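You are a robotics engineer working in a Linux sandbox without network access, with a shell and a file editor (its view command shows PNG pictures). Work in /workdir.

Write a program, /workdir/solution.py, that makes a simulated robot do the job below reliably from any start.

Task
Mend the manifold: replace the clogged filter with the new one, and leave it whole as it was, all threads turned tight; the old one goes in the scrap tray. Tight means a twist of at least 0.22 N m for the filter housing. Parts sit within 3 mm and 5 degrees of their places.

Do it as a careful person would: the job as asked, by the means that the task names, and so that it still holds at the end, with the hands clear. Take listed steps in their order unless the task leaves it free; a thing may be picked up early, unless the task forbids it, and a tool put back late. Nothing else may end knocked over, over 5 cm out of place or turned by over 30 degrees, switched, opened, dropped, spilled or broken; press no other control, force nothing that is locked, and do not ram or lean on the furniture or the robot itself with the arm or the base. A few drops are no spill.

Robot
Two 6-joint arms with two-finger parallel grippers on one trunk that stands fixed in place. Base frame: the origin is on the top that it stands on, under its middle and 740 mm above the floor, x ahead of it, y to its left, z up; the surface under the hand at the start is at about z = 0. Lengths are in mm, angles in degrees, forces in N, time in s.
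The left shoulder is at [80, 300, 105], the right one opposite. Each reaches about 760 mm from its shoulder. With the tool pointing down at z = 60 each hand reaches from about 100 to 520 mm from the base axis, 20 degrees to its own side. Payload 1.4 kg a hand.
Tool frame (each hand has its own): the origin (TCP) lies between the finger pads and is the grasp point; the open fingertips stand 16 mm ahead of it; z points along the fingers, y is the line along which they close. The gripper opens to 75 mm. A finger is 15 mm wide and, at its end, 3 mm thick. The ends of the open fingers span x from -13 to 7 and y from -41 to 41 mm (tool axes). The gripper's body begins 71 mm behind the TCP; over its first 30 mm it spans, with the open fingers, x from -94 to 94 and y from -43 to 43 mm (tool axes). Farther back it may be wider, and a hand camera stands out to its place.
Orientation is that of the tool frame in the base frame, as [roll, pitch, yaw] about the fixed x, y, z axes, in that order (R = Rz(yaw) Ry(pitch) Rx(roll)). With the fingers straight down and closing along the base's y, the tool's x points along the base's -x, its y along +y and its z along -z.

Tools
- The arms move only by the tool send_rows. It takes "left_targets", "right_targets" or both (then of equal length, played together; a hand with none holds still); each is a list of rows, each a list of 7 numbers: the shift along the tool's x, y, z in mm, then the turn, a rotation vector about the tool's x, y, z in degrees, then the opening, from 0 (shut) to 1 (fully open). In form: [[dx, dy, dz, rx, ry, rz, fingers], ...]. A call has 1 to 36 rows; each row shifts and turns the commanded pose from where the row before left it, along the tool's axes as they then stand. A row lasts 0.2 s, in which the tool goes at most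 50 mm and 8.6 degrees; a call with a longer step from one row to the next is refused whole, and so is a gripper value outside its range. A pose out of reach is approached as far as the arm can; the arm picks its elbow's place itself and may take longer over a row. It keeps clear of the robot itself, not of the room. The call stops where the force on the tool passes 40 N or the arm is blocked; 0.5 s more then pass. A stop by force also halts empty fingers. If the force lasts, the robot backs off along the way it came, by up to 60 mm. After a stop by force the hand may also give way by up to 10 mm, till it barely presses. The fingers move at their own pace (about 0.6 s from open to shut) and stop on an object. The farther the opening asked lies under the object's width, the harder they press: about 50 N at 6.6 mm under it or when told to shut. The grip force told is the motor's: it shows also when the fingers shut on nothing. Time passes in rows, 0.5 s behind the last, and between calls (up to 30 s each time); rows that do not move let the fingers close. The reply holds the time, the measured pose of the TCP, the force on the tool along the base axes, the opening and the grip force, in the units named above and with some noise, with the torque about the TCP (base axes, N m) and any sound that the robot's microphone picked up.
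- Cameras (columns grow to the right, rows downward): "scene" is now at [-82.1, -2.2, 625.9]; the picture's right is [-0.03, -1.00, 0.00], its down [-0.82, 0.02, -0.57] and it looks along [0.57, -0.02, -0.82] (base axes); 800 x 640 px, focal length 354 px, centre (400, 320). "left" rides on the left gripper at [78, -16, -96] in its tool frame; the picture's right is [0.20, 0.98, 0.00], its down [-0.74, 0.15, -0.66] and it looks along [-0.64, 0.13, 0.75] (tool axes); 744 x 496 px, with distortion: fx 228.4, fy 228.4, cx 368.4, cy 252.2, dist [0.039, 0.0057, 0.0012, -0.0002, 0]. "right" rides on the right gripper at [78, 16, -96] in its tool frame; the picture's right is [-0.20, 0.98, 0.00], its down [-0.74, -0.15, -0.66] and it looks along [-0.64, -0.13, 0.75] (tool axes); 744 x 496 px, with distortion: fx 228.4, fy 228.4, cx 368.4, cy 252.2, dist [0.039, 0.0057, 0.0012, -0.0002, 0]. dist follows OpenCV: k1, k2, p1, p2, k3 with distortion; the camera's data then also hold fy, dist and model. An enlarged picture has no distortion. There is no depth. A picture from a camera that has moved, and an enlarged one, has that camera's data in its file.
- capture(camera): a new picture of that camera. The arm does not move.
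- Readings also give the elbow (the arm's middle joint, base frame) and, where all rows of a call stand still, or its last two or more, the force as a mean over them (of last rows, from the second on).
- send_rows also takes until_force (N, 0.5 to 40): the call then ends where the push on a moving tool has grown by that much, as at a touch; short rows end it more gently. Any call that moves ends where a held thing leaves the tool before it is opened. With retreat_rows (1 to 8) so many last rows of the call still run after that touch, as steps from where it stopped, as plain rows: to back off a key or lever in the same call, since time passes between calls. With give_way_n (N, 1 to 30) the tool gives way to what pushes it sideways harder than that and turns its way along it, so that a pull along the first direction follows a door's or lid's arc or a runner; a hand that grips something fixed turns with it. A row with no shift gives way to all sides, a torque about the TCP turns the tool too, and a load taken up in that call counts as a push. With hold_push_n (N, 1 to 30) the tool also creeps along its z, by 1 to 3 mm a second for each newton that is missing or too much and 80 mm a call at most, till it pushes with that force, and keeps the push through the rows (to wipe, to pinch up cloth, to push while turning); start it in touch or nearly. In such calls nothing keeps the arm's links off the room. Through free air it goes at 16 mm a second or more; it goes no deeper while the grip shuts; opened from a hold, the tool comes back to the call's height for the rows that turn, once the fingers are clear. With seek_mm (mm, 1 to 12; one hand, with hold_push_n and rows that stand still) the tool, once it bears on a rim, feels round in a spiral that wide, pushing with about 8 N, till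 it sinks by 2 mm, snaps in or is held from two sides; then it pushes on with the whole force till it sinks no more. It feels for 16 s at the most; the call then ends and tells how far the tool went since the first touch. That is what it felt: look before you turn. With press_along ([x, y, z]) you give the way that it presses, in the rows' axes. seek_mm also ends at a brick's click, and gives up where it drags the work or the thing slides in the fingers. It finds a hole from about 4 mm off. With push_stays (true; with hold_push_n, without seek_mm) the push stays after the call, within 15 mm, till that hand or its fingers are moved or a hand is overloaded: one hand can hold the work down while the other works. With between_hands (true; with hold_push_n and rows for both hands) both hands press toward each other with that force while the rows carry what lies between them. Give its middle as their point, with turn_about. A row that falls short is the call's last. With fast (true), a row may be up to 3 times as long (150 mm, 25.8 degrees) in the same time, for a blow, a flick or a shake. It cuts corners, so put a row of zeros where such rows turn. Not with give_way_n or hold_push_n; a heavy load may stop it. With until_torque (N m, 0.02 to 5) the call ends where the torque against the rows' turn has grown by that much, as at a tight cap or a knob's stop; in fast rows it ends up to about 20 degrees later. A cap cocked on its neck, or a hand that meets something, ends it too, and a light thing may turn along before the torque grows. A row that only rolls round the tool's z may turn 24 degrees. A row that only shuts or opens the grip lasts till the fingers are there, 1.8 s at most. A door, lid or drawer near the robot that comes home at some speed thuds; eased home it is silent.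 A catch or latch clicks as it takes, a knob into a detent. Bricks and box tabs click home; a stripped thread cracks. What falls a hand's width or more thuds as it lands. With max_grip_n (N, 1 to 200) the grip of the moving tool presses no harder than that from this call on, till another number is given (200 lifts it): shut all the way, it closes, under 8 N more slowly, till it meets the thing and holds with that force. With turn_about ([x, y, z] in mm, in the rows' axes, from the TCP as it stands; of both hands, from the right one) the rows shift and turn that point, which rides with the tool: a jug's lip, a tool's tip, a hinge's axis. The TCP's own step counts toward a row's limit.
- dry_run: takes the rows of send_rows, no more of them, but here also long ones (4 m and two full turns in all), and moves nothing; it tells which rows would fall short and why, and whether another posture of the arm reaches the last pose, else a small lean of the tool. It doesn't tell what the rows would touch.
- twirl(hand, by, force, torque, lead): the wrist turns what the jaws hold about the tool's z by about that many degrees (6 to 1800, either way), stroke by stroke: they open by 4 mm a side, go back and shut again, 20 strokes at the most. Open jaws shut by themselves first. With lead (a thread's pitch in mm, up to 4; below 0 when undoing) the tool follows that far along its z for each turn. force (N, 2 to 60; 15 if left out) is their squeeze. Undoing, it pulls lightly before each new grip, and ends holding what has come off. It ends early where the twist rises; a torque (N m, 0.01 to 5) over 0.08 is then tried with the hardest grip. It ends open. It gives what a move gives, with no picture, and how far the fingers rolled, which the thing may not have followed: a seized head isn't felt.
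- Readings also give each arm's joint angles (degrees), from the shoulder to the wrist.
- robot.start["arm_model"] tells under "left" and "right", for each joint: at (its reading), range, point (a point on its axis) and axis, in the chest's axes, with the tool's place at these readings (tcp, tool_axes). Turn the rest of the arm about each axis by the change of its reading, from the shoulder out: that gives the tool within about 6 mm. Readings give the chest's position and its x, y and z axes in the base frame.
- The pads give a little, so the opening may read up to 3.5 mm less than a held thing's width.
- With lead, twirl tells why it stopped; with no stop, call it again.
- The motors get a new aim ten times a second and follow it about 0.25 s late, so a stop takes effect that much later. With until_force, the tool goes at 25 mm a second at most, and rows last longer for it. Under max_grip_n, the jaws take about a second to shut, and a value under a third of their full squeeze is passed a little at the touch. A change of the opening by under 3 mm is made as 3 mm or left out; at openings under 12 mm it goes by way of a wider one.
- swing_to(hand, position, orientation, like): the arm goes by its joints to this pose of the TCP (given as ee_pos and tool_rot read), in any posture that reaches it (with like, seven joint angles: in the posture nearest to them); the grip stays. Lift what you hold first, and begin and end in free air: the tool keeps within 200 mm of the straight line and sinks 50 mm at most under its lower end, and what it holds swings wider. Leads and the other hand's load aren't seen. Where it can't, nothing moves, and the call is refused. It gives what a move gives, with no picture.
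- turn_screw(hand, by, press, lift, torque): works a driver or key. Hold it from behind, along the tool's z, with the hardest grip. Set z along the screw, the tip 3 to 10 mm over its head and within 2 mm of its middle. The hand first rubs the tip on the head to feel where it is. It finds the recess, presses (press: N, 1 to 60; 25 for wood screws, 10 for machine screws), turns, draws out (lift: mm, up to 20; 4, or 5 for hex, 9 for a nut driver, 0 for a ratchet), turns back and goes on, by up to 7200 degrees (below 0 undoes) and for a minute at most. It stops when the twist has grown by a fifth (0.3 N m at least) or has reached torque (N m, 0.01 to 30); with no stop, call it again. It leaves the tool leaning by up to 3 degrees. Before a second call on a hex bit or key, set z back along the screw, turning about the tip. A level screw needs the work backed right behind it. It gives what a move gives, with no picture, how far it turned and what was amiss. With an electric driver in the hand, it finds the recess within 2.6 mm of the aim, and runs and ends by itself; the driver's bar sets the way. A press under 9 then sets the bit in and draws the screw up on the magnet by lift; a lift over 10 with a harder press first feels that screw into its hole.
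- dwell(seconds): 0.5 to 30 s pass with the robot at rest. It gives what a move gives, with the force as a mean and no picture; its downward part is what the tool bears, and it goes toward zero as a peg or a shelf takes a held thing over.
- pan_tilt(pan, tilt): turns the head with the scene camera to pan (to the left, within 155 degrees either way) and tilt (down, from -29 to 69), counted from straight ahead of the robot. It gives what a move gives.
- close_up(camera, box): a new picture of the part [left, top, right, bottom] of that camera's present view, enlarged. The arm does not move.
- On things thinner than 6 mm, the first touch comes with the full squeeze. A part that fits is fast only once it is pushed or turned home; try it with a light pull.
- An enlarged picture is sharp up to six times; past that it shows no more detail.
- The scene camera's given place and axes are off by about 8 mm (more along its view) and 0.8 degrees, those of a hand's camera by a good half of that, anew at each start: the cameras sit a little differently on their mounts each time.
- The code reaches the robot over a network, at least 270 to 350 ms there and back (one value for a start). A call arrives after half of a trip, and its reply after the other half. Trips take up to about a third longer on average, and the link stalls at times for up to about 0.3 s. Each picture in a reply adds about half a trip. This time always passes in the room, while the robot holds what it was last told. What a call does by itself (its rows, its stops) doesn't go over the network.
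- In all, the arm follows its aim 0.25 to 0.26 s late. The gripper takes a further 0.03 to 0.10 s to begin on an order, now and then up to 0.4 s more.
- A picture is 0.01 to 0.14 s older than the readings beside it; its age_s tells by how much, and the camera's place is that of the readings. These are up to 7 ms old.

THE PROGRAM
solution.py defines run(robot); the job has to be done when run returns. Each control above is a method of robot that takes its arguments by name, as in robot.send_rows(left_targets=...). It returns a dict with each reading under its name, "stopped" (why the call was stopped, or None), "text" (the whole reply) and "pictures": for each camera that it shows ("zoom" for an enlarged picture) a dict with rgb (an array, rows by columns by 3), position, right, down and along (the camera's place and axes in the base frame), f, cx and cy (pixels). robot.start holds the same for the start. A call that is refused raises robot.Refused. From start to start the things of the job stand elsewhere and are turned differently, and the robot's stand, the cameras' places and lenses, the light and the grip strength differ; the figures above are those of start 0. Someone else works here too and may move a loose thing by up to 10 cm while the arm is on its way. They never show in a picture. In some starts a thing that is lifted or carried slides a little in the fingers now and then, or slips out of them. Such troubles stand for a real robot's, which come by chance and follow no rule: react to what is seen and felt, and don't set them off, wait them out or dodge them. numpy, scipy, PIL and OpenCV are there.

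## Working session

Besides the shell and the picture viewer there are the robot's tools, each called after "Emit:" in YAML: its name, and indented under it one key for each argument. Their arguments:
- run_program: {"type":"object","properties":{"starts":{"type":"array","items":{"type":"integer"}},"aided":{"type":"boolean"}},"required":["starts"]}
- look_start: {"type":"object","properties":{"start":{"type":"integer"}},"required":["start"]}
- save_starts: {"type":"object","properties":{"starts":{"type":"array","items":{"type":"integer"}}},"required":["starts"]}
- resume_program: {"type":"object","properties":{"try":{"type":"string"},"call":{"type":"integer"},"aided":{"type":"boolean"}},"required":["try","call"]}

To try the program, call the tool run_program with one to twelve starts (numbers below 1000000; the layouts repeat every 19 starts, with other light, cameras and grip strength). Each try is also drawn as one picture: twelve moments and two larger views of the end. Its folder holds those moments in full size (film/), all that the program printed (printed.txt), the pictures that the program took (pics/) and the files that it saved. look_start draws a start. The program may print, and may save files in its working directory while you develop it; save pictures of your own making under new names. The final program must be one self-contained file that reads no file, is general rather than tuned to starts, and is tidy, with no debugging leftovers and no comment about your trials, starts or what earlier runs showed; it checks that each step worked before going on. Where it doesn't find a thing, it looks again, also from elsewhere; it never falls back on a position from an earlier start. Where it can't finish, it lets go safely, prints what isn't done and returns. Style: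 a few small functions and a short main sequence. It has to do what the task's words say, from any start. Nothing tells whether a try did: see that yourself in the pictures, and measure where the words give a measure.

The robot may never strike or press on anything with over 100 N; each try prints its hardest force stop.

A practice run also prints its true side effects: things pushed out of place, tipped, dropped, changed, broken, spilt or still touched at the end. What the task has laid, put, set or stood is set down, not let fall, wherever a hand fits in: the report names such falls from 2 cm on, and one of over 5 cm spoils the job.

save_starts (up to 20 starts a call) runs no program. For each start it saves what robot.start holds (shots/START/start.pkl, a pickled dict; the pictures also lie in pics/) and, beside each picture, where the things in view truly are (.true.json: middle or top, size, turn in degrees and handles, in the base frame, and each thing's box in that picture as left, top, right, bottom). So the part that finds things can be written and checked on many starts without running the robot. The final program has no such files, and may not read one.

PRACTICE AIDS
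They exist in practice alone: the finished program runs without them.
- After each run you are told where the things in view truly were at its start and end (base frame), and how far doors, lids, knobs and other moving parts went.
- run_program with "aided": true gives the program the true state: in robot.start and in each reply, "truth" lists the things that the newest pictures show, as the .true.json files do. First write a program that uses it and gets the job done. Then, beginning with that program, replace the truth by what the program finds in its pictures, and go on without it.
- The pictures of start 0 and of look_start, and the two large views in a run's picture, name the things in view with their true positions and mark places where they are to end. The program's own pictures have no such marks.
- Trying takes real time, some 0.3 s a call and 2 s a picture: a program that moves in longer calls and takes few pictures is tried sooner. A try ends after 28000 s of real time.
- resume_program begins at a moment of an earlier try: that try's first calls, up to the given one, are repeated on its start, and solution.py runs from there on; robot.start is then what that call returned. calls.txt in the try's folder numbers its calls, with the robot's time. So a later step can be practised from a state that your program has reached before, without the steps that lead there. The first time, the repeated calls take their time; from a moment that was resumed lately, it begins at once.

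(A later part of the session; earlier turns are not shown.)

```bash
cd /workdir && ls && wc -l *.py
```

```text
__pycache__
arm.py
bench.py
build.sh
data
dev.py
dev0.py
e1.py
e2.py
e3.py
e4.py
e5.py
e6.py
e7.py
e8.py
e9.py
geom.py
hand.py
head.py
job.py
kin.py
lg.sh
main.py
models.py
mont.py
off.py
old1
ov.py
pics
plot.py
res.sh
runs
shapes.py
shots
show_truth.py
solution.py
start0
t1.py
t10.py
t11.py
t12.py
t13.py
t2.py
t3.py
t4.py
t5.py
t6.py
t7.py
t8.py
t9.py
things.py
tmp
vision.py
    65 arm.py
   137 bench.py
    84 dev.py
    44 dev0.py
    16 e1.py
    33 e2.py
    13 e3.py
    33 e4.py
    17 e5.py
    16 e6.py
    49 e7.py
    13 e8.py
    13 e9.py
    49 geom.py
   121 hand.py
    10 head.py
   229 job.py
    35 kin.py
    96 main.py
    18 models.py
     8 mont.py
    57 off.py
    18 ov.py
     7 plot.py
    40 shapes.py
     7 show_truth.py
  1108 solution.py
    30 t1.py
    21 t10.py
    20 t11.py
    25 t12.py
     7 t13.py
     6 t2.py
    32 t3.py
    21 t4.py
    24 t5.py
    36 t6.py
    12 t7.py
    20 t8.py
    17 t9.py
    97 things.py
   162 vision.py
  2866 total
```

```bash
cd /workdir && cat build.sh && cat head.py geom.py shapes.py models.py
```

```text
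#!/bin/bash
cd /workdir
P="head.py geom.py shapes.py models.py vision.py things.py arm.py hand.py bench.py job.py main.py"
if [ "$1" = final ]; then cat $P > solution.py; else cat $P dev.py $2 > solution.py; fi
python3 -m py_compile solution.py && wc -l solution.py
"""Changes the manifold's filter: housing off, stopper and old filter out, new filter and stopper in, housing on."""
from contextlib import suppress
from operator import itemgetter

import cv2
import numpy as np
from scipy.ndimage import distance_transform_edt, maximum_filter
from scipy.optimize import least_squares
from scipy.spatial import ConvexHull
from scipy.spatial.transform import Rotation

# ---------------------------------------------------------------- poses (4 x 4, mm and degrees)

UP = np.array([0., 0., 1.])


def pose(at=(0, 0, 0), turn=(0, 0, 0)):
    T = np.eye(4)
    T[:3, :3], T[:3, 3] = Rotation.from_rotvec(np.array(turn, float), degrees=True).as_matrix(), at
    return T


def apply(T, points):
    return np.asarray(points, float) @ T[:3, :3].T + T[:3, 3]


def rotvec(T):
    return Rotation.from_matrix(T[:3, :3]).as_rotvec(degrees=True)


def nudged(T, shift=(0, 0, 0), turn=(0, 0, 0), about=None):
    """T turned about a point (its own origin by default) and shifted, along the base axes."""
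    about = T[:3, 3] if about is None else about
    return pose(about + shift, turn) @ pose(-about) @ T


def swing(a, b):
    """The shortest turn that takes the unit vector a to b."""
    axis = np.cross(a, b)
    return axis * np.degrees(np.arctan2(norm(axis), a @ b)) / max(norm(axis), 1e-9)


def heading(v):
    return np.degrees(np.arctan2(v[1], v[0]))


inv, norm, first = np.linalg.inv, np.linalg.norm, itemgetter(0)



def camera_pose(picture):
    T = pose(picture["position"])
    T[:3, :3] = Rotation.from_matrix(np.transpose([picture[key] for key in ("right", "down", "along")])).as_matrix()
    return T


def squared(grip):
    """A round part's pose in the tool's frame, spun about its axis so that its y is nearest the tool's."""
    return grip @ pose(turn=(heading(grip[1, :3]) - 90) * UP)

# ---------------------------------------------------------------- shapes
# A model is a list of convex solids (points, tint). The tint weighs red, green and blue so that the solid
# stands out from its surroundings; METAL takes any edge, and None marks a solid that only hides others.

BLUE, YELLOW, OLIVE, RED, DARK, METAL = (-1, 0, 1), (1, 0, -1), (0, 1, -1), (1, -1, 0), (-.4, -.4, -.4), (0, 0, 0)


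def turned(tint, *profile):
    """A solid of revolution about z through the given (radius, height) pairs."""
    a = np.linspace(0, 2 * np.pi, 36, endpoint=False)
    return np.concatenate([np.c_[r * np.cos(a), r * np.sin(a), 0 * a + z] for r, z in profile]), tint


def boxed(tint, *levels):
    """A solid through rectangles (x from, x to, y from, y to, height)."""
    return np.array([(x, y, z) for x0, x1, y0, y1, z in levels for x in (x0, x1) for y in (y0, y1)], float), tint


def placed(model, T):
    return [(apply(T, points), tint) for points, tint in model]


def cover(model):
    return [(points, None) for points, _ in model]


def corners(model):
    return np.concatenate([points for points, _ in model])


def middle(model):
    points = corners([solid for solid in model if solid[1] is not None])
    return (points.min(0) + points.max(0)) / 2


def faces(points):
    """The planes that bound a solid: outward normals and offsets."""
    planes = ConvexHull(points).equations
    return planes[:, :3], planes[:, 3]


def fingers(width):
    """The two fingertips, and the rest of the fingers as covers, in the tool's frame."""
    return [solid for y, k in ((-width / 2, -1), (width / 2, 1)) for solid in (
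        boxed(DARK, (-7, 4, y, y + 2.9 * k, 16), (-24.5, 4.3, y, y + 6.3 * k, -4)),
        boxed(None, (-25, 5, y - 0.5 * k, y + 7 * k, -2), (-25, 20, y, y + 30 * k, -60)))]


BRASS, BOLT = [turned(YELLOW, (9.5, 45), (9.5, 53.4)), turned(YELLOW, (6.2, 53.4), (6.2, 69.1))], [turned(YELLOW, (4.4, 12), (4.4, 17))]
BODY = [boxed(BLUE, (-79.8, 79.8, -59.3, 59.3, 1), (-79.8, 79.8, -59.3, 59.3, 11.7)),
        boxed(METAL, (-44.5, 44.5, -30.8, 30.8, 11.7), (-44.5, 44.5, -30.8, 30.8, 50.2)),
        *(solid for k in (-90, 90) for solid in placed(BRASS, pose((0, 0, 31), (0, k, 0)))),
        *(solid for x in (-62.6, 62.6) for y in (-42.4, 42.4) for solid in placed(BOLT, pose((x, y, 0))))]
POST = [turned(METAL, (18.7, 50.5), (18.7, 65.5)), turned(METAL, (8.6, 65.5), (8.6, 112), (3.9, 121))]
SHELL = [turned(DARK, (24.7, 0), (24.7, 12), (22.6, 60)), turned(DARK, (25, 60), (25, 98), (21.9, 104))]
PLUG = [turned(RED, (7.2, 0), (9, 3), (9, 9)), turned(RED, (13.5, 9), (13.5, 20.4), (13, 21))]
BASIN = [boxed(RED, *((-x, x, -y, y, z) for x, y in ((75, 50), (72, 57), (65, 60)) for z in (1, 30)))]
```

```bash
cd /workdir && cat vision.py things.py arm.py
```

```text
# ---------------------------------------------------------------- seeing

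SURE, CELL = 0.45, 4.
TABLE = np.moveaxis(np.mgrid[-40:620:CELL, -640:640:CELL, 0:1][..., 0], 0, -1)


class View:
    """A picture with its camera, which may be moved from its given place."""

    def __init__(self, picture, moved=np.eye(4)):
        self.rgb = picture["rgb"].astype(np.float32)
        self.eye = apply(moved, picture["position"])
        self.axes = np.array([picture["right"], picture["down"], picture["along"]]) @ moved[:3, :3].T
        self.f, self.centre = picture["f"], np.array([picture["cx"], picture["cy"]]) - 0.5
        self.bulge = picture.get("dist", (0, 0))[:2]
        self.size = np.array(self.rgb.shape[1::-1])
        self.smooth = {}

    def stretch(self, xy):
        r2 = np.minimum((xy ** 2).sum(-1, keepdims=True), 5)
        return 1 + self.bulge[0] * r2 + self.bulge[1] * r2 ** 2

    def depth(self, point):
        return max((point - self.eye) @ self.axes[2], 50)

    def project(self, points):
        d = (points - self.eye) @ self.axes.T
        xy = d[..., :2] / np.maximum(d[..., 2:], 5)
        return self.centre + self.f * xy * self.stretch(xy)

    def ray(self, uv):
        """The step along the sight line of a pixel that leads 1 mm deeper."""
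        xy = flat = (uv - self.centre) / self.f
        for _ in range(6):
            xy = flat / self.stretch(xy)
        return np.append(xy, 1) @ self.axes

    def box(self, points, margin):
        """The part of the picture, at least a sixth as wide, that holds points with a margin (mm) around them."""
        uv = self.project(points).clip(0, self.size)
        span = np.ptp(uv, axis=0) + 2 * margin * self.f / self.depth(points.mean(0))
        size = self.size * np.clip((span / self.size).max(), 1 / 6, 1)
        corner = ((uv.min(0) + uv.max(0) - size) / 2).clip(0, self.size - size)
        return [int(c) for c in (*corner, *(corner + size))]

    def hues(self, height=0.):
        """The table seen from above, at a height: red and blue against green, and brightness, less the bare table's."""
        uv = self.project(TABLE + height * UP).astype(np.float32)
        red, green, blue = np.moveaxis(np.log(10 + cv2.remap(self.rgb, uv, None, cv2.INTER_LINEAR)), -1, 0)
        hues = np.stack([red - green, blue - green, green], -1)
        shown = ((uv > 1) & (uv < self.size - 2)).all(-1)
        inner = shown & (np.abs(TABLE[..., :2] - (250, 0)) < (200, 400)).all(-1)
        return np.where(shown[..., None], hues - np.median(hues[inner], 0), 5)

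    def contrast(self, uv, normals, tints, blur):
        """By how much the inner side of an outline at uv has more of its tint than the outer side."""
        if blur not in self.smooth:
            self.smooth[blur] = cv2.GaussianBlur(self.rgb, (0, 0), 0.7 * blur)
        inner, outer = (cv2.remap(self.smooth[blur], (uv + s * blur * normals).astype(np.float32), None,
                                  cv2.INTER_LINEAR, borderMode=cv2.BORDER_REPLICATE) for s in (-1, 1))
        hue = (np.log((inner + 10) / (outer + 10)) * tints).sum(-1)
        return 0.6 * norm(inner - outer, axis=-1) * np.where(tints.any(-1), np.tanh(hue / 0.15), 0.5)


def crossed(eye, spots, points):
    """Where the sight lines to spots enter a solid, as a share of the way there (infinite if they miss it)."""
    normals, offsets = faces(points)
    rate = (spots - eye) @ normals.T + 1e-9
    crossing = -(normals @ eye + offsets + 0.3) / rate
    entry = np.where(rate < 0, crossing, 0).max(1)
    return np.where(entry < np.where(rate > 0, crossing, np.inf).min(1), entry, np.inf)


def outline(view, solids, spacing):
    """Points, outward normals in the picture and tints along the visible outlines of solids."""
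    found, owners = [], []
    for i, (points, tint) in enumerate(solids):
        if tint is not None:
            uv = view.project(points)
            ring = cv2.convexHull(uv.astype(np.float32), returnPoints=False)[:, 0]
            ring = np.append(ring, ring[0])
            sides = np.diff(uv[ring], axis=0)
            lengths = norm(sides, axis=1) + 1e-9
            run = np.append(0, np.cumsum(lengths))
            at = np.arange(spacing / 2, min(run[-1], 6000), spacing)
            normals = (sides[:, ::-1] * [1, -1] / lengths[:, None])[np.searchsorted(run, at) - 1]
            spots = np.stack([np.interp(at, run, c) for c in points[ring].T], 1)
            found.append(np.c_[spots, normals, np.tile(tint, (len(at), 1))])
            owners += [i] * len(at)
    spots, normals, tints = np.split(np.concatenate(found), [3, 5], axis=1)
    pixels = view.project(spots)
    seen = ((pixels > 4) & (pixels < view.size - 5)).all(1)
    for i, (points, tint) in enumerate(solids):
        rest = seen & (np.array(owners) != i)
        blends = (tints[rest] == tint).all(1) & (tint != METAL)
        seen[rest] = crossed(view.eye, spots[rest], points) >= np.where(blends, np.inf, 1)
    return spots[seen], normals[seen], tints[seen]


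def edges(view, spots, normals, tints, reach):
    """For each outline point, the nearest clear edge along its normal: pixel, offset and weight."""
    offsets, uv = np.linspace(-reach, reach, 25), view.project(spots)
    strength = view.contrast(uv[:, None] + offsets[:, None] * normals[:, None], normals[:, None], tints[:, None],
                             max(1, round(reach / 6)))
    before, peak, after = strength[:, :-2], strength[:, 1:-1], strength[:, 2:]
    weight = np.tanh(peak / 15) * (peak > np.maximum(before, after).clip(0))
    offset = offsets[1:-1] + (after - before) / np.maximum(2 * peak - before - after, 1e-3) * reach / 24
    best = np.arange(len(uv)), (weight * np.abs(peak) ** 0.3 * np.exp(-2 * (offsets[1:-1] / reach) ** 2)).argmax(1)
    offset = offset[best].clip(-reach, reach)
    return uv + offset[:, None] * normals, offset, weight[best]


def slide(view, model, T, doubt, covers):
    """How well a model's outline can lie on edges when it is shifted across the view by up to doubt, and that pose."""
    about = apply(T, middle(model))
    depth, uv = view.depth(about), view.project(about)
    scale = view.f / depth
    spots, normals, tints = outline(view, placed(model, T) + covers, max(2, 3.5 * scale))
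    line = np.linspace(-doubt, doubt, 31) * scale
    shifts = np.stack(np.meshgrid(line, line), -1).reshape(-1, 2)
    if len(spots) < 6:
        return 0, T
    strength = view.contrast(view.project(spots) + shifts[:, None], normals, tints, max(1, round(doubt * scale / 15)))
    scores = np.tanh(strength / 25).sum(1) / (len(spots) + 5) * (1 - 0.15 * (norm(shifts, axis=1) / line[-1]) ** 2)
    return scores.max(), nudged(T, depth * (view.ray(uv + shifts[scores.argmax()]) - view.ray(uv)))


def refine(view, model, guess, doubt, lean, covers):
    """The share of a model's outline that lies on edges once it is drawn onto them, and that pose."""
    T, centre = guess, middle(model)
    scale = view.f / view.depth(apply(T, centre))
    for reach in np.maximum(min(doubt, 8) * np.array([1, .7, .4, .25, .12, 0, 0]) * scale, 2.5):
        spots, normals, tints = outline(view, placed(model, T) + covers, np.clip(1.5 * scale, 2, 6))
        if len(spots) < 12:
            return 0, guess
        about = apply(T, centre)
        targets, offset, weight = edges(view, spots, normals, tints, reach)

        def misfit(x):
            move = nudged(np.eye(4), x[:3], x[3:], about)
            gap = ((view.project(apply(move, spots)) - targets) * normals).sum(1) / (0.25 * reach)
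            return np.r_[weight * gap / np.sqrt(1 + np.abs(gap)) / (1 + gap ** 2) ** 0.2,
                         (apply(move, about) - apply(guess, centre)) / 8, 2 * rotvec(move @ T @ inv(guess)) / lean]

        x = least_squares(misfit, np.zeros(6), max_nfev=12, ftol=1e-3).x
        T = nudged(T, x[:3], x[3:], about)
    return float(np.mean(weight * np.exp(-(offset / max(1.8, 0.45 * scale)) ** 4))), T


def fit(view, model, guesses, doubt, lean=5., covers=()):
    """How well a model shows in a picture (0 to 1) and its pose there.

    doubt (mm) and lean (degrees) tell how far off the guesses may be; covers are solids that may hide it.
    """
    covers, tries = list(covers), []
    for T in guesses:
        sight = apply(T, middle(model)) - view.eye
        for deeper in (0,) if doubt < 0.07 * norm(sight) else (0, -0.5 * doubt, 0.5 * doubt):
            tries.append(slide(view, model, nudged(T, deeper * sight / norm(sight)), doubt, covers))
    tries = sorted(tries, key=first, reverse=True)[:3]
    best = max((refine(view, model, T, doubt, lean, covers) for _, T in tries), key=first)
    return max(best, fit(view, model, best[1:], doubt / 2, lean, covers), key=first) if doubt > 20 else best

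# ---------------------------------------------------------------- the things

PITCH, THREAD = 1.5, 6.


class Mishap(Exception):
    """A step did not go as meant; it may be tried again after a new look."""


class Stuck(Exception):
    """The job cannot be finished."""


class Thing:
    """Something on the table: its model, its hue (as in View.hues), the size of that colour, and its last seen pose."""

    def __init__(self, name, model, hue, size):
        self.name, self.model, self.hue, self.size, self.pose = name, model, np.array(hue), size, None

    def rests(self):
        return [pose(turn=yaw * UP) for yaw in range(0, 180, 15)]

    def rest_at(self, spot, attitude):
        """The pose with the given attitude, its middle over spot and its lowest point at spot's height."""
        points = corners(placed(self.model, attitude))
        return pose(spot - [*apply(attitude, middle(self.model))[:2], points[:, 2].min()]) @ attitude

    def settle(self, T, eye):
        """Takes the pose T, as seen from eye; what is nearly flat on the table is taken to be so."""
        axis, centre = T[:3, 2], apply(T, middle(self.model))
        level = UP * np.sign(axis[2]) if abs(axis[2]) > 0.7 else axis * (1, 1, 0) / norm(axis[:2])
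        if axis @ level > 0.98:
            T = nudged(T, turn=swing(axis, level), about=centre)
        foot = corners(placed(self.model, T))[:, 2].min()
        self.pose = nudged(T, (centre - eye) / (eye - centre)[2] * (foot - np.clip(foot, 0, 8))) if foot < 25 else T


class Part(Thing):
    """A round part, its foot at its origin, that belongs on the manifold.

    seat: the height of its foot there; stops: heights at which it is lined up on its way down;
    hold, bite: the height on its axis that is gripped, and how far ahead of the TCP; squeeze: the grip in N.
    """

    def __init__(self, name, model, hue, size, seat, stops, hold, bite, squeeze):
        super().__init__(name, model, hue, size)
        self.seat, self.stops, self.hold, self.bite, self.squeeze = seat, stops, hold, bite, squeeze
        self.width, self.length = np.ptp(corners(model), axis=0)[1:]
        self.askew = False

    def rests(self):
        lying = [pose(turn=yaw * UP) @ pose(turn=(0, 90, 0)) for yaw in range(0, 360, 20)]
        return [pose(), pose(turn=(0, 180, 0))] + lying


class Filter(Part):
    """A filter looks alike from both ends: the upper or the far end counts as its top at first, and stays so."""

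    def __init__(self, name, ends, mesh, hue, size):
        model = [turned(ends, (13.5, 0), (13.5, 9)), turned(mesh, (13, 9), (13, 61)), turned(ends, (13.5, 61), (13.5, 70)),
                 turned(DARK, (9.4, 0), (9.4, 0.1)), turned(DARK, (9.4, 69.9), (9.4, 70))]
        super().__init__(name, model, hue, size, seat=66, stops=(130,), hold=56, bite=5, squeeze=20)

    def settle(self, T, eye):
        top = UP if abs(T[2, 2]) > 0.7 else (1, 0, 0) if self.pose is None else self.pose[:3, 2] - (0.1, 0, 0)
        super().settle(T if T[:3, 2] @ top > 0 else T @ pose(self.length * UP, (0, 180, 0)), eye)


class Housing(Part):
    """The housing; slack is how far it is screwed out (mm), as counted from the strokes."""

    def __init__(self):
        super().__init__("housing", SHELL, (-0.03, 0.07, -1.1), 55, seat=52, stops=(160, 76), hold=72, bite=0, squeeze=200)
        self.slack, self.tight = 0., True

    def screw(self, slack, tight=False):
        self.seat += np.clip(slack, 0, THREAD) - np.clip(self.slack, 0, THREAD)
        self.slack, self.tight = slack, tight


class Manifold(Thing):
    """The manifold with the parts that sit on it."""

    def __init__(self, *stack):
        super().__init__("manifold", None, (-0.24, 0.13, -0.6), 110)
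        self.carry(stack)

    def seat(self, part):
        return self.pose @ pose(part.seat * UP)

    def carry(self, stack):
        self.stack = list(stack)
        self.model = BODY + POST + [solid for part in self.stack for solid in placed(part.model, pose(part.seat * UP))]

    def lose(self, part):
        self.carry([other for other in self.stack if other is not part])

# ---------------------------------------------------------------- arms and hands


def tool(azimuth, tilt):
    """The tool pointing down, its fingertips swung out toward azimuth by tilt; the camera is on the other side."""
    return pose(turn=azimuth * UP) @ pose(turn=(0, 180 - tilt, 0))


class Arm:
    """The joints of one arm; their turns count from the angles at the start."""

    def __init__(self, start, side):
        model, moving = start["arm_model"][side], [0, 1, 3, 4, 5, 6]
        self.zero, self.limits, self.axes, self.points = (
            np.array(model[key], float)[moving] for key in ("at", "range", "axis", "point"))
        self.points += start["chest position"]
        self.tool = pose(np.add(model["tcp"], start["chest position"]))
        self.tool[:3, :3] = np.transpose(model["tool_axes"])
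        self.base = self.points[0] * [1, 1, 0]

    def forward(self, turns):
        """The tool's pose, and how it changes with each joint."""
        T, lines = np.eye(4), []
        for axis, point, turn in zip(self.axes, self.points, turns):
            lines.append((T[:3, :3] @ axis, apply(T, point)))
            T = T @ nudged(np.eye(4), turn=turn * axis, about=point)
        T = T @ self.tool
        return T, np.array([np.r_[np.radians(np.cross(axis, T[:3, 3] - point)), 3 * axis] for axis, point in lines])

    def joints(self, T):
        """The turns that put the tool at T (far beyond the limits if there are none)."""
        turns = np.array([heading(T[:3, 3] - self.base), 0, 0, 0, 0, 0])
        for _ in range(25):
            now, rates = self.forward(turns)
            gap = np.r_[T[:3, 3] - now[:3, 3], 3 * rotvec(T @ inv(now))]
            if norm(gap) < 1:
                return turns
            step = np.linalg.solve(rates @ rates.T + 0.05 * np.eye(6), rates @ gap)
            turns += step * min(1, 35 / np.abs(step).max())
        return np.full(6, 360.)

    def margin(self, T):
        """How many degrees the joints stay inside their limits with the tool at T (below 0: out of reach)."""
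        return np.min((self.limits.T - self.zero - self.joints(T)) * [[-1], [1]])

    def highest(self, T, rise):
        """T raised by rise, or by as much of it as the arm reaches."""
        while rise > 0 and self.margin(nudged(T, rise * UP)) < 2:
            rise -= 4
        return nudged(T, max(rise, 0) * UP)

    def sweep(self, A, B):
        """Poses, a row apart, through which the joints take the tool evenly from A to B."""
        ends = self.joints(A), self.joints(B)
        if np.abs(ends).max() >= 360:
            raise Mishap("a pose is out of reach")
        rough = [self.forward(turns)[0] for turns in np.linspace(*ends, 11)]
        count = 2 + int(10 * max(rows_between(*pair, 36) for pair in zip(rough, rough[1:])))
        return [self.forward(turns)[0] for turns in np.linspace(*ends, count)[1:-1]] + [B]


def rows_between(A, B, pace):
    """The rows that it takes from A to B, at pace mm and at 7.5 degrees a row."""
    return max(norm(B[:3, 3] - A[:3, 3]) / pace, norm(rotvec(inv(A) @ B)) / 7.5)
```

```bash
cd /workdir && cat hand.py bench.py
```

```text
class Hand(Arm):
    """An arm with its gripper and camera. Its poses are in the frame of its own readings.

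    aim: the commanded pose; grip: the held part's pose in the tool's frame;
    offset: where it sees the manifold, against where the head does.
    """

    def __init__(self, robot, side):
        super().__init__(robot.start, side)
        self.robot, self.side, self.opening, self.held, self.grip = robot, side, 1., None, None
        self.read(robot.start)
        self.aim, self.first_pose, self.camera = self.pose, self.pose, robot.start["pictures"][side]
        self.lens_shift, self.lens_quality, self.offset = np.zeros(3), 0, np.zeros(3)
        self.home = self.post(25, 160, 10)

    def post(self, outward, height, tilt):
        """A pose near the arm's base, turned away from the robot's middle by outward."""
        azimuth = outward * np.sign(self.base[1])
        return pose(self.base + apply(pose(turn=azimuth * UP), (200, 0, height))) @ tool(azimuth, tilt)

    def read(self, reply):
        at, angles, force, moment, self.width = (
            reply[f"{self.side}_{key}"] for key in ("ee_pos", "tool_rot", "force", "moment", "gripper_width"))
        self.pose = pose(at, Rotation.from_euler("xyz", angles, degrees=True).as_rotvec(degrees=True))
        self.push, self.twist = force[2], moment[2]

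    def follow(self, poses, **options):
        """Takes the commanded pose through poses, one a row; tells whether it got to the end."""
        rows = []
        for T in poses[:36]:
            step = inv(self.aim) @ T
            shift, turn = step[:3, 3].round(1), rotvec(step).round(2)
            rows.append([*shift.tolist(), *turn.tolist(), self.opening])
            self.aim = self.aim @ pose(shift, turn)
        return self.finish(self.robot.send_rows(**{f"{self.side}_targets": rows}, **options)) and (
            len(poses) <= 36 or self.follow(poses[36:], **options))

    def finish(self, reply):
        self.read(reply)
        short = reply["stopped"] or "out of reach" in reply["text"]
        if short:
            self.aim = self.pose
        if self.held and self.width < self.held.width - 8:
            part, self.held = self.held, None
            raise Mishap(f"the {part.name} slipped out of the fingers")
        return not short

    def move(self, T, pace=20., **options):
        """Takes the commanded pose straight to T, by at most pace mm a row."""
        shift, turn = T[:3, 3] - self.aim[:3, 3], rotvec(T @ inv(self.aim))
        shares = np.linspace(0, 1, 2 + int(rows_between(self.aim, T, pace)))[1:]
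        return self.follow([nudged(self.aim, share * shift, share * turn) for share in shares], **options)

    def rise(self, by):
        return self.move(nudged(self.aim, by * UP))

    def reach(self, T, within=1.2, pace=20.):
        """Brings the measured pose to T, making up for sag and friction."""
        for _ in range(6):
            shift, turn = T[:3, 3] - self.pose[:3, 3], rotvec(T @ inv(self.pose))
            if max(norm(shift), norm(turn)) < within:
                return
            if not self.move(nudged(self.aim, shift, turn), pace) and norm((T - self.pose)[:3, 3]) > 8:
                raise Mishap(f"the {self.side} hand was held up")

    def lower(self, depth):
        """Goes down in steps, by depth at most; tells whether something bears the hand."""
        heights = [np.inf, self.pose[2, 3]]
        while heights[1] - heights[-1] < depth:
            stopped = not self.rise(-4)
            if stopped or heights[-2] - self.pose[2, 3] < 3 and self.push > 4:
                self.rise(0 if stopped else 5)
                return True
            heights.append(self.pose[2, 3])
        return False

    def open(self, width=75.):
        self.held, self.opening = None, min(width / 75, 1.)
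        self.move(self.aim)

    def shut_on(self, part):
        self.opening = 0.
        self.move(self.aim, max_grip_n=part.squeeze)
        if not -6 < self.width - part.width < 3:
            raise Mishap(f"the fingers missed the {part.name}")
        self.held = part

    def view(self, points, margin):
        """An enlarged picture of points from this hand's camera; the hand's pose is renewed with it."""
        now = self.pose @ pose(-self.lens_shift) @ inv(self.first_pose)
        box = View(self.camera, now).box(points, margin)
        picture = self.robot.close_up(camera=self.side, box=box)["pictures"]["zoom"]
        self.pose = camera_pose(picture) @ inv(camera_pose(self.camera)) @ self.first_pose
        return View(picture, pose(-self.pose[:3, :3] @ self.lens_shift))

    def calibrate(self):
        """Finds how far the camera sits off its given place, from where it sees the fingertips."""
        model = fingers(self.width)
        view = self.view(apply(self.pose, corners(model[::2])), 15)
        quality, T = fit(view, model, [self.pose], 18, lean=0.1)
        if quality > self.lens_quality:
            self.lens_quality, self.lens_shift = quality, self.lens_shift + (inv(self.pose) @ T)[:3, 3]

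    def see(self, thing, guess, doubt, view=None, covers=()):
        """The pose of a thing that is expected within doubt of guess, or failing that a little farther off."""
        view = view or self.view(apply(guess, corners(thing.model)), doubt + 10)
        covers = [*covers, *placed(cover(fingers(self.width + 2 * bool(self.held))), self.pose)]
        if self.held not in (None, thing):
            covers += placed(cover(self.held.model), self.pose @ self.grip)
        for wider in (0, 10):
            quality, T = fit(view, thing.model, [guess], doubt + wider, 5 + wider, covers)
            if quality > SURE:
                return T
        raise Mishap(f"the {thing.name} is not where it was")

    def see_held(self, view=None, covers=()):
        """Renews the pose of the held part in the fingers."""
        T = self.see(self.held, self.pose @ self.grip, 5, view, covers)
        self.grip = squared(inv(self.pose) @ T)

# ---------------------------------------------------------------- the bench: finding things and making room


def blobs(view, thing):
    """Places on the table that have a thing's colour and size, the likeliest first."""
    height = min(thing.size / 2, 12)
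    spread = max(0.45 * norm(thing.hue[:2]), 0.08)
    like = np.exp(-(((view.hues(height) - thing.hue) / (spread, spread, 0.7)) ** 2).sum(-1))
    near, around = (cv2.GaussianBlur(like, (0, 0), k * thing.size / CELL) for k in (0.3, 0.9))
    score = near - around
    peaks = (score == maximum_filter(score, int(1.5 * max(thing.size, 30) / CELL))) & (score > 0.03)
    return TABLE[peaks][np.argsort(-score[peaks])[:6]]


class Bench:
    """The robot and the things of the job; unsure is a part that may or may not be on the manifold."""

    def __init__(self, robot):
        self.robot, self.hands = robot, [Hand(robot, "left"), Hand(robot, "right")]
        self.housing = Housing()
        self.stopper = Part("stopper", PLUG, (0.75, -0.65, -0.3), 26, seat=127, stops=(150, 142), hold=22, bite=9, squeeze=20)
        self.old = Filter("old filter", OLIVE, OLIVE, (0.09, -0.24, -0.25), 34)
        self.new = Filter("new filter", BLUE, None, (-0.22, 0.42, -0.1), 20)
        self.manifold = Manifold(self.old, self.stopper, self.housing)
        self.tray = Thing("scrap tray", BASIN, (0.94, -0.07, -0.6), 130)
        self.scene, self.unsure, self.scrapped = None, None, False

    def loose(self):
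        """The things that are neither on the manifold nor in a hand."""
        away = self.manifold.stack + [hand.held for hand in self.hands]
        return [thing for thing in (self.tray, self.old, self.new, self.stopper, self.housing) if thing not in away]

    def solids(self, *but):
        """All that is known to be on the table, but for some things."""
        things = [thing for thing in (self.manifold, *self.loose()) if thing not in but and thing.pose is not None]
        return [solid for thing in things for solid in placed(thing.model, thing.pose)]

    def go_over(self, hand, T):
        """Takes a hand to T: up, across over all things, and down. The other hand makes way first."""
        if rows_between(hand.aim, T, 7.5) < 0.2:
            return
        for other in self.hands:
            if other is not hand and T is not hand.home:
                self.go_over(other, other.home)
        level = self.safe_level(hand, T)
        start, end = (hand.highest(P, level - P[2, 3]) for P in (hand.aim, T))
        for last in (start, end, T):
            if rows_between(hand.aim, last, 7.5) > 0.2 and not (
                    hand.follow(hand.sweep(hand.aim, end)) if last is end else hand.move(last, 25)):
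                raise Mishap(f"the {hand.side} hand was held up")

    def safe_level(self, hand, T):
        """The height at which a hand, with what it holds, passes over the things between it and T."""
        lowest = apply(hand.grip, corners(hand.held.model)) if hand.held else 20 * UP
        below = max(np.max(-lowest @ P[2, :3]) for P in (hand.aim, T))
        points = corners(self.solids() or BODY)
        bearings = [heading(P[:3, 3] - hand.base) for P in (hand.aim, T)]
        angles = heading((points - hand.base).T)
        near = (angles > min(bearings) - 25) & (angles < max(bearings) + 25)
        return points[near, 2].max(initial=30) + below + 35

    def get_ready(self):
        for hand in self.hands:
            hand.calibrate()
            self.go_over(hand, hand.home)
            hand.calibrate()

    def clear_hands(self):
        """Takes both hands out of the way; only a part that is off the manifold stays in the fingers."""
        for hand in self.hands:
            if hand.opening == 0 and hand.held in (None, *self.manifold.stack):
                hand.open(hand.width + 26)
        for hand in sorted(self.hands, key=lambda hand: abs(hand.pose[1, 3])):
            self.go_over(hand, hand.home)

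    def look(self, camera):
        return View(self.robot.capture(camera=camera)["pictures"][camera])

    def views(self):
        """Pictures of the table, each with its camera's name: from the head first, then from elsewhere."""
        yield "scene", self.scene
        for hand in self.hands:
            for outward in (-50, -10, 55):
                self.go_over(hand, hand.post(outward, 205, 20))
                for camera in ("scene", hand.side):
                    yield camera, self.look(camera)

    def candidates(self, thing):
        """Guesses at a thing's pose, each set with an enlarged picture of the place."""
        for camera, view in self.views():
            last = [] if thing.pose is None else [[thing.pose]]
            for guesses in last + [[thing.rest_at(spot, rest) for rest in thing.rests()] for spot in blobs(view, thing)]:
                points = np.concatenate([apply(T, corners(thing.model)) for T in guesses])
                yield View(self.robot.close_up(camera=camera, box=view.box(points, 35))["pictures"]["zoom"]), guesses
            yield None, None

    def find(self, thing):
        """Looks for a thing where it last was, then all over the table. Gives the picture that shows it best."""
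        best = 0, None, None
        for zoom, guesses in self.candidates(thing):
            if zoom:
                best = max(best, (*fit(zoom, thing.model, guesses, 42, lean=10), zoom), key=first)
            if best[0] > SURE + 0.15 * bool(zoom):
                thing.settle(best[1], best[2].eye)
                return best[2]
        raise Stuck(f"the {thing.name} is not to be seen")

    def survey(self):
        """Clears the hands and finds all things anew."""
        self.clear_hands()
        self.scene, manifold, part = self.look("scene"), self.manifold, self.unsure
        manifold.lose(part)
        zoom = self.find(manifold)
        if part in self.loose() and fit(zoom, part.model, [manifold.seat(part)], 12, 10)[0] > SURE:
            manifold.carry(manifold.stack + [part])
        self.unsure = None
        for thing in self.loose():
            if not (self.scrapped and thing in (self.tray, self.old)):
                self.find(thing)
        if self.old in self.loose():
            inside = apply(inv(self.tray.pose) @ self.old.pose, middle(self.old.model))
            self.scrapped |= (np.abs(inside) < (65, 50, 45)).all()

    def free_spot(self, part, hand):
        """A bare place on the table, easy to reach for a hand and clear of the other things."""
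        hues = cv2.medianBlur(self.scene.hues().astype(np.float32), 5)
        bare = (norm(hues[..., :2], axis=-1) < 0.09) & (np.abs(hues[..., 2] + 0.25) < 0.75)
        for points, _ in self.solids(part):
            cells = (points[:, 1::-1] - TABLE[0, 0, 1::-1]) / CELL
            bare &= cv2.fillConvexPoly(np.ones(bare.shape, np.uint8), cv2.convexHull(cells.astype(np.int32)), 0) > 0
        x, away = TABLE[..., 0], TABLE - self.manifold.pose[:3, 3]
        score = np.minimum(CELL * distance_transform_edt(bare), 45 + part.width / 2)
        score -= 0.03 * norm(away, axis=-1) + np.maximum(np.abs(x - 240) - 100, 0)
        score -= 0.5 * np.maximum(np.abs(norm(TABLE - hand.base, axis=-1) - 290) - 80, 0)
        score -= 0.2 * np.maximum(80 - away[..., 1] * np.sign(hand.base[1]), 0)
        return TABLE.reshape(-1, 3)[score.argmax()]
```

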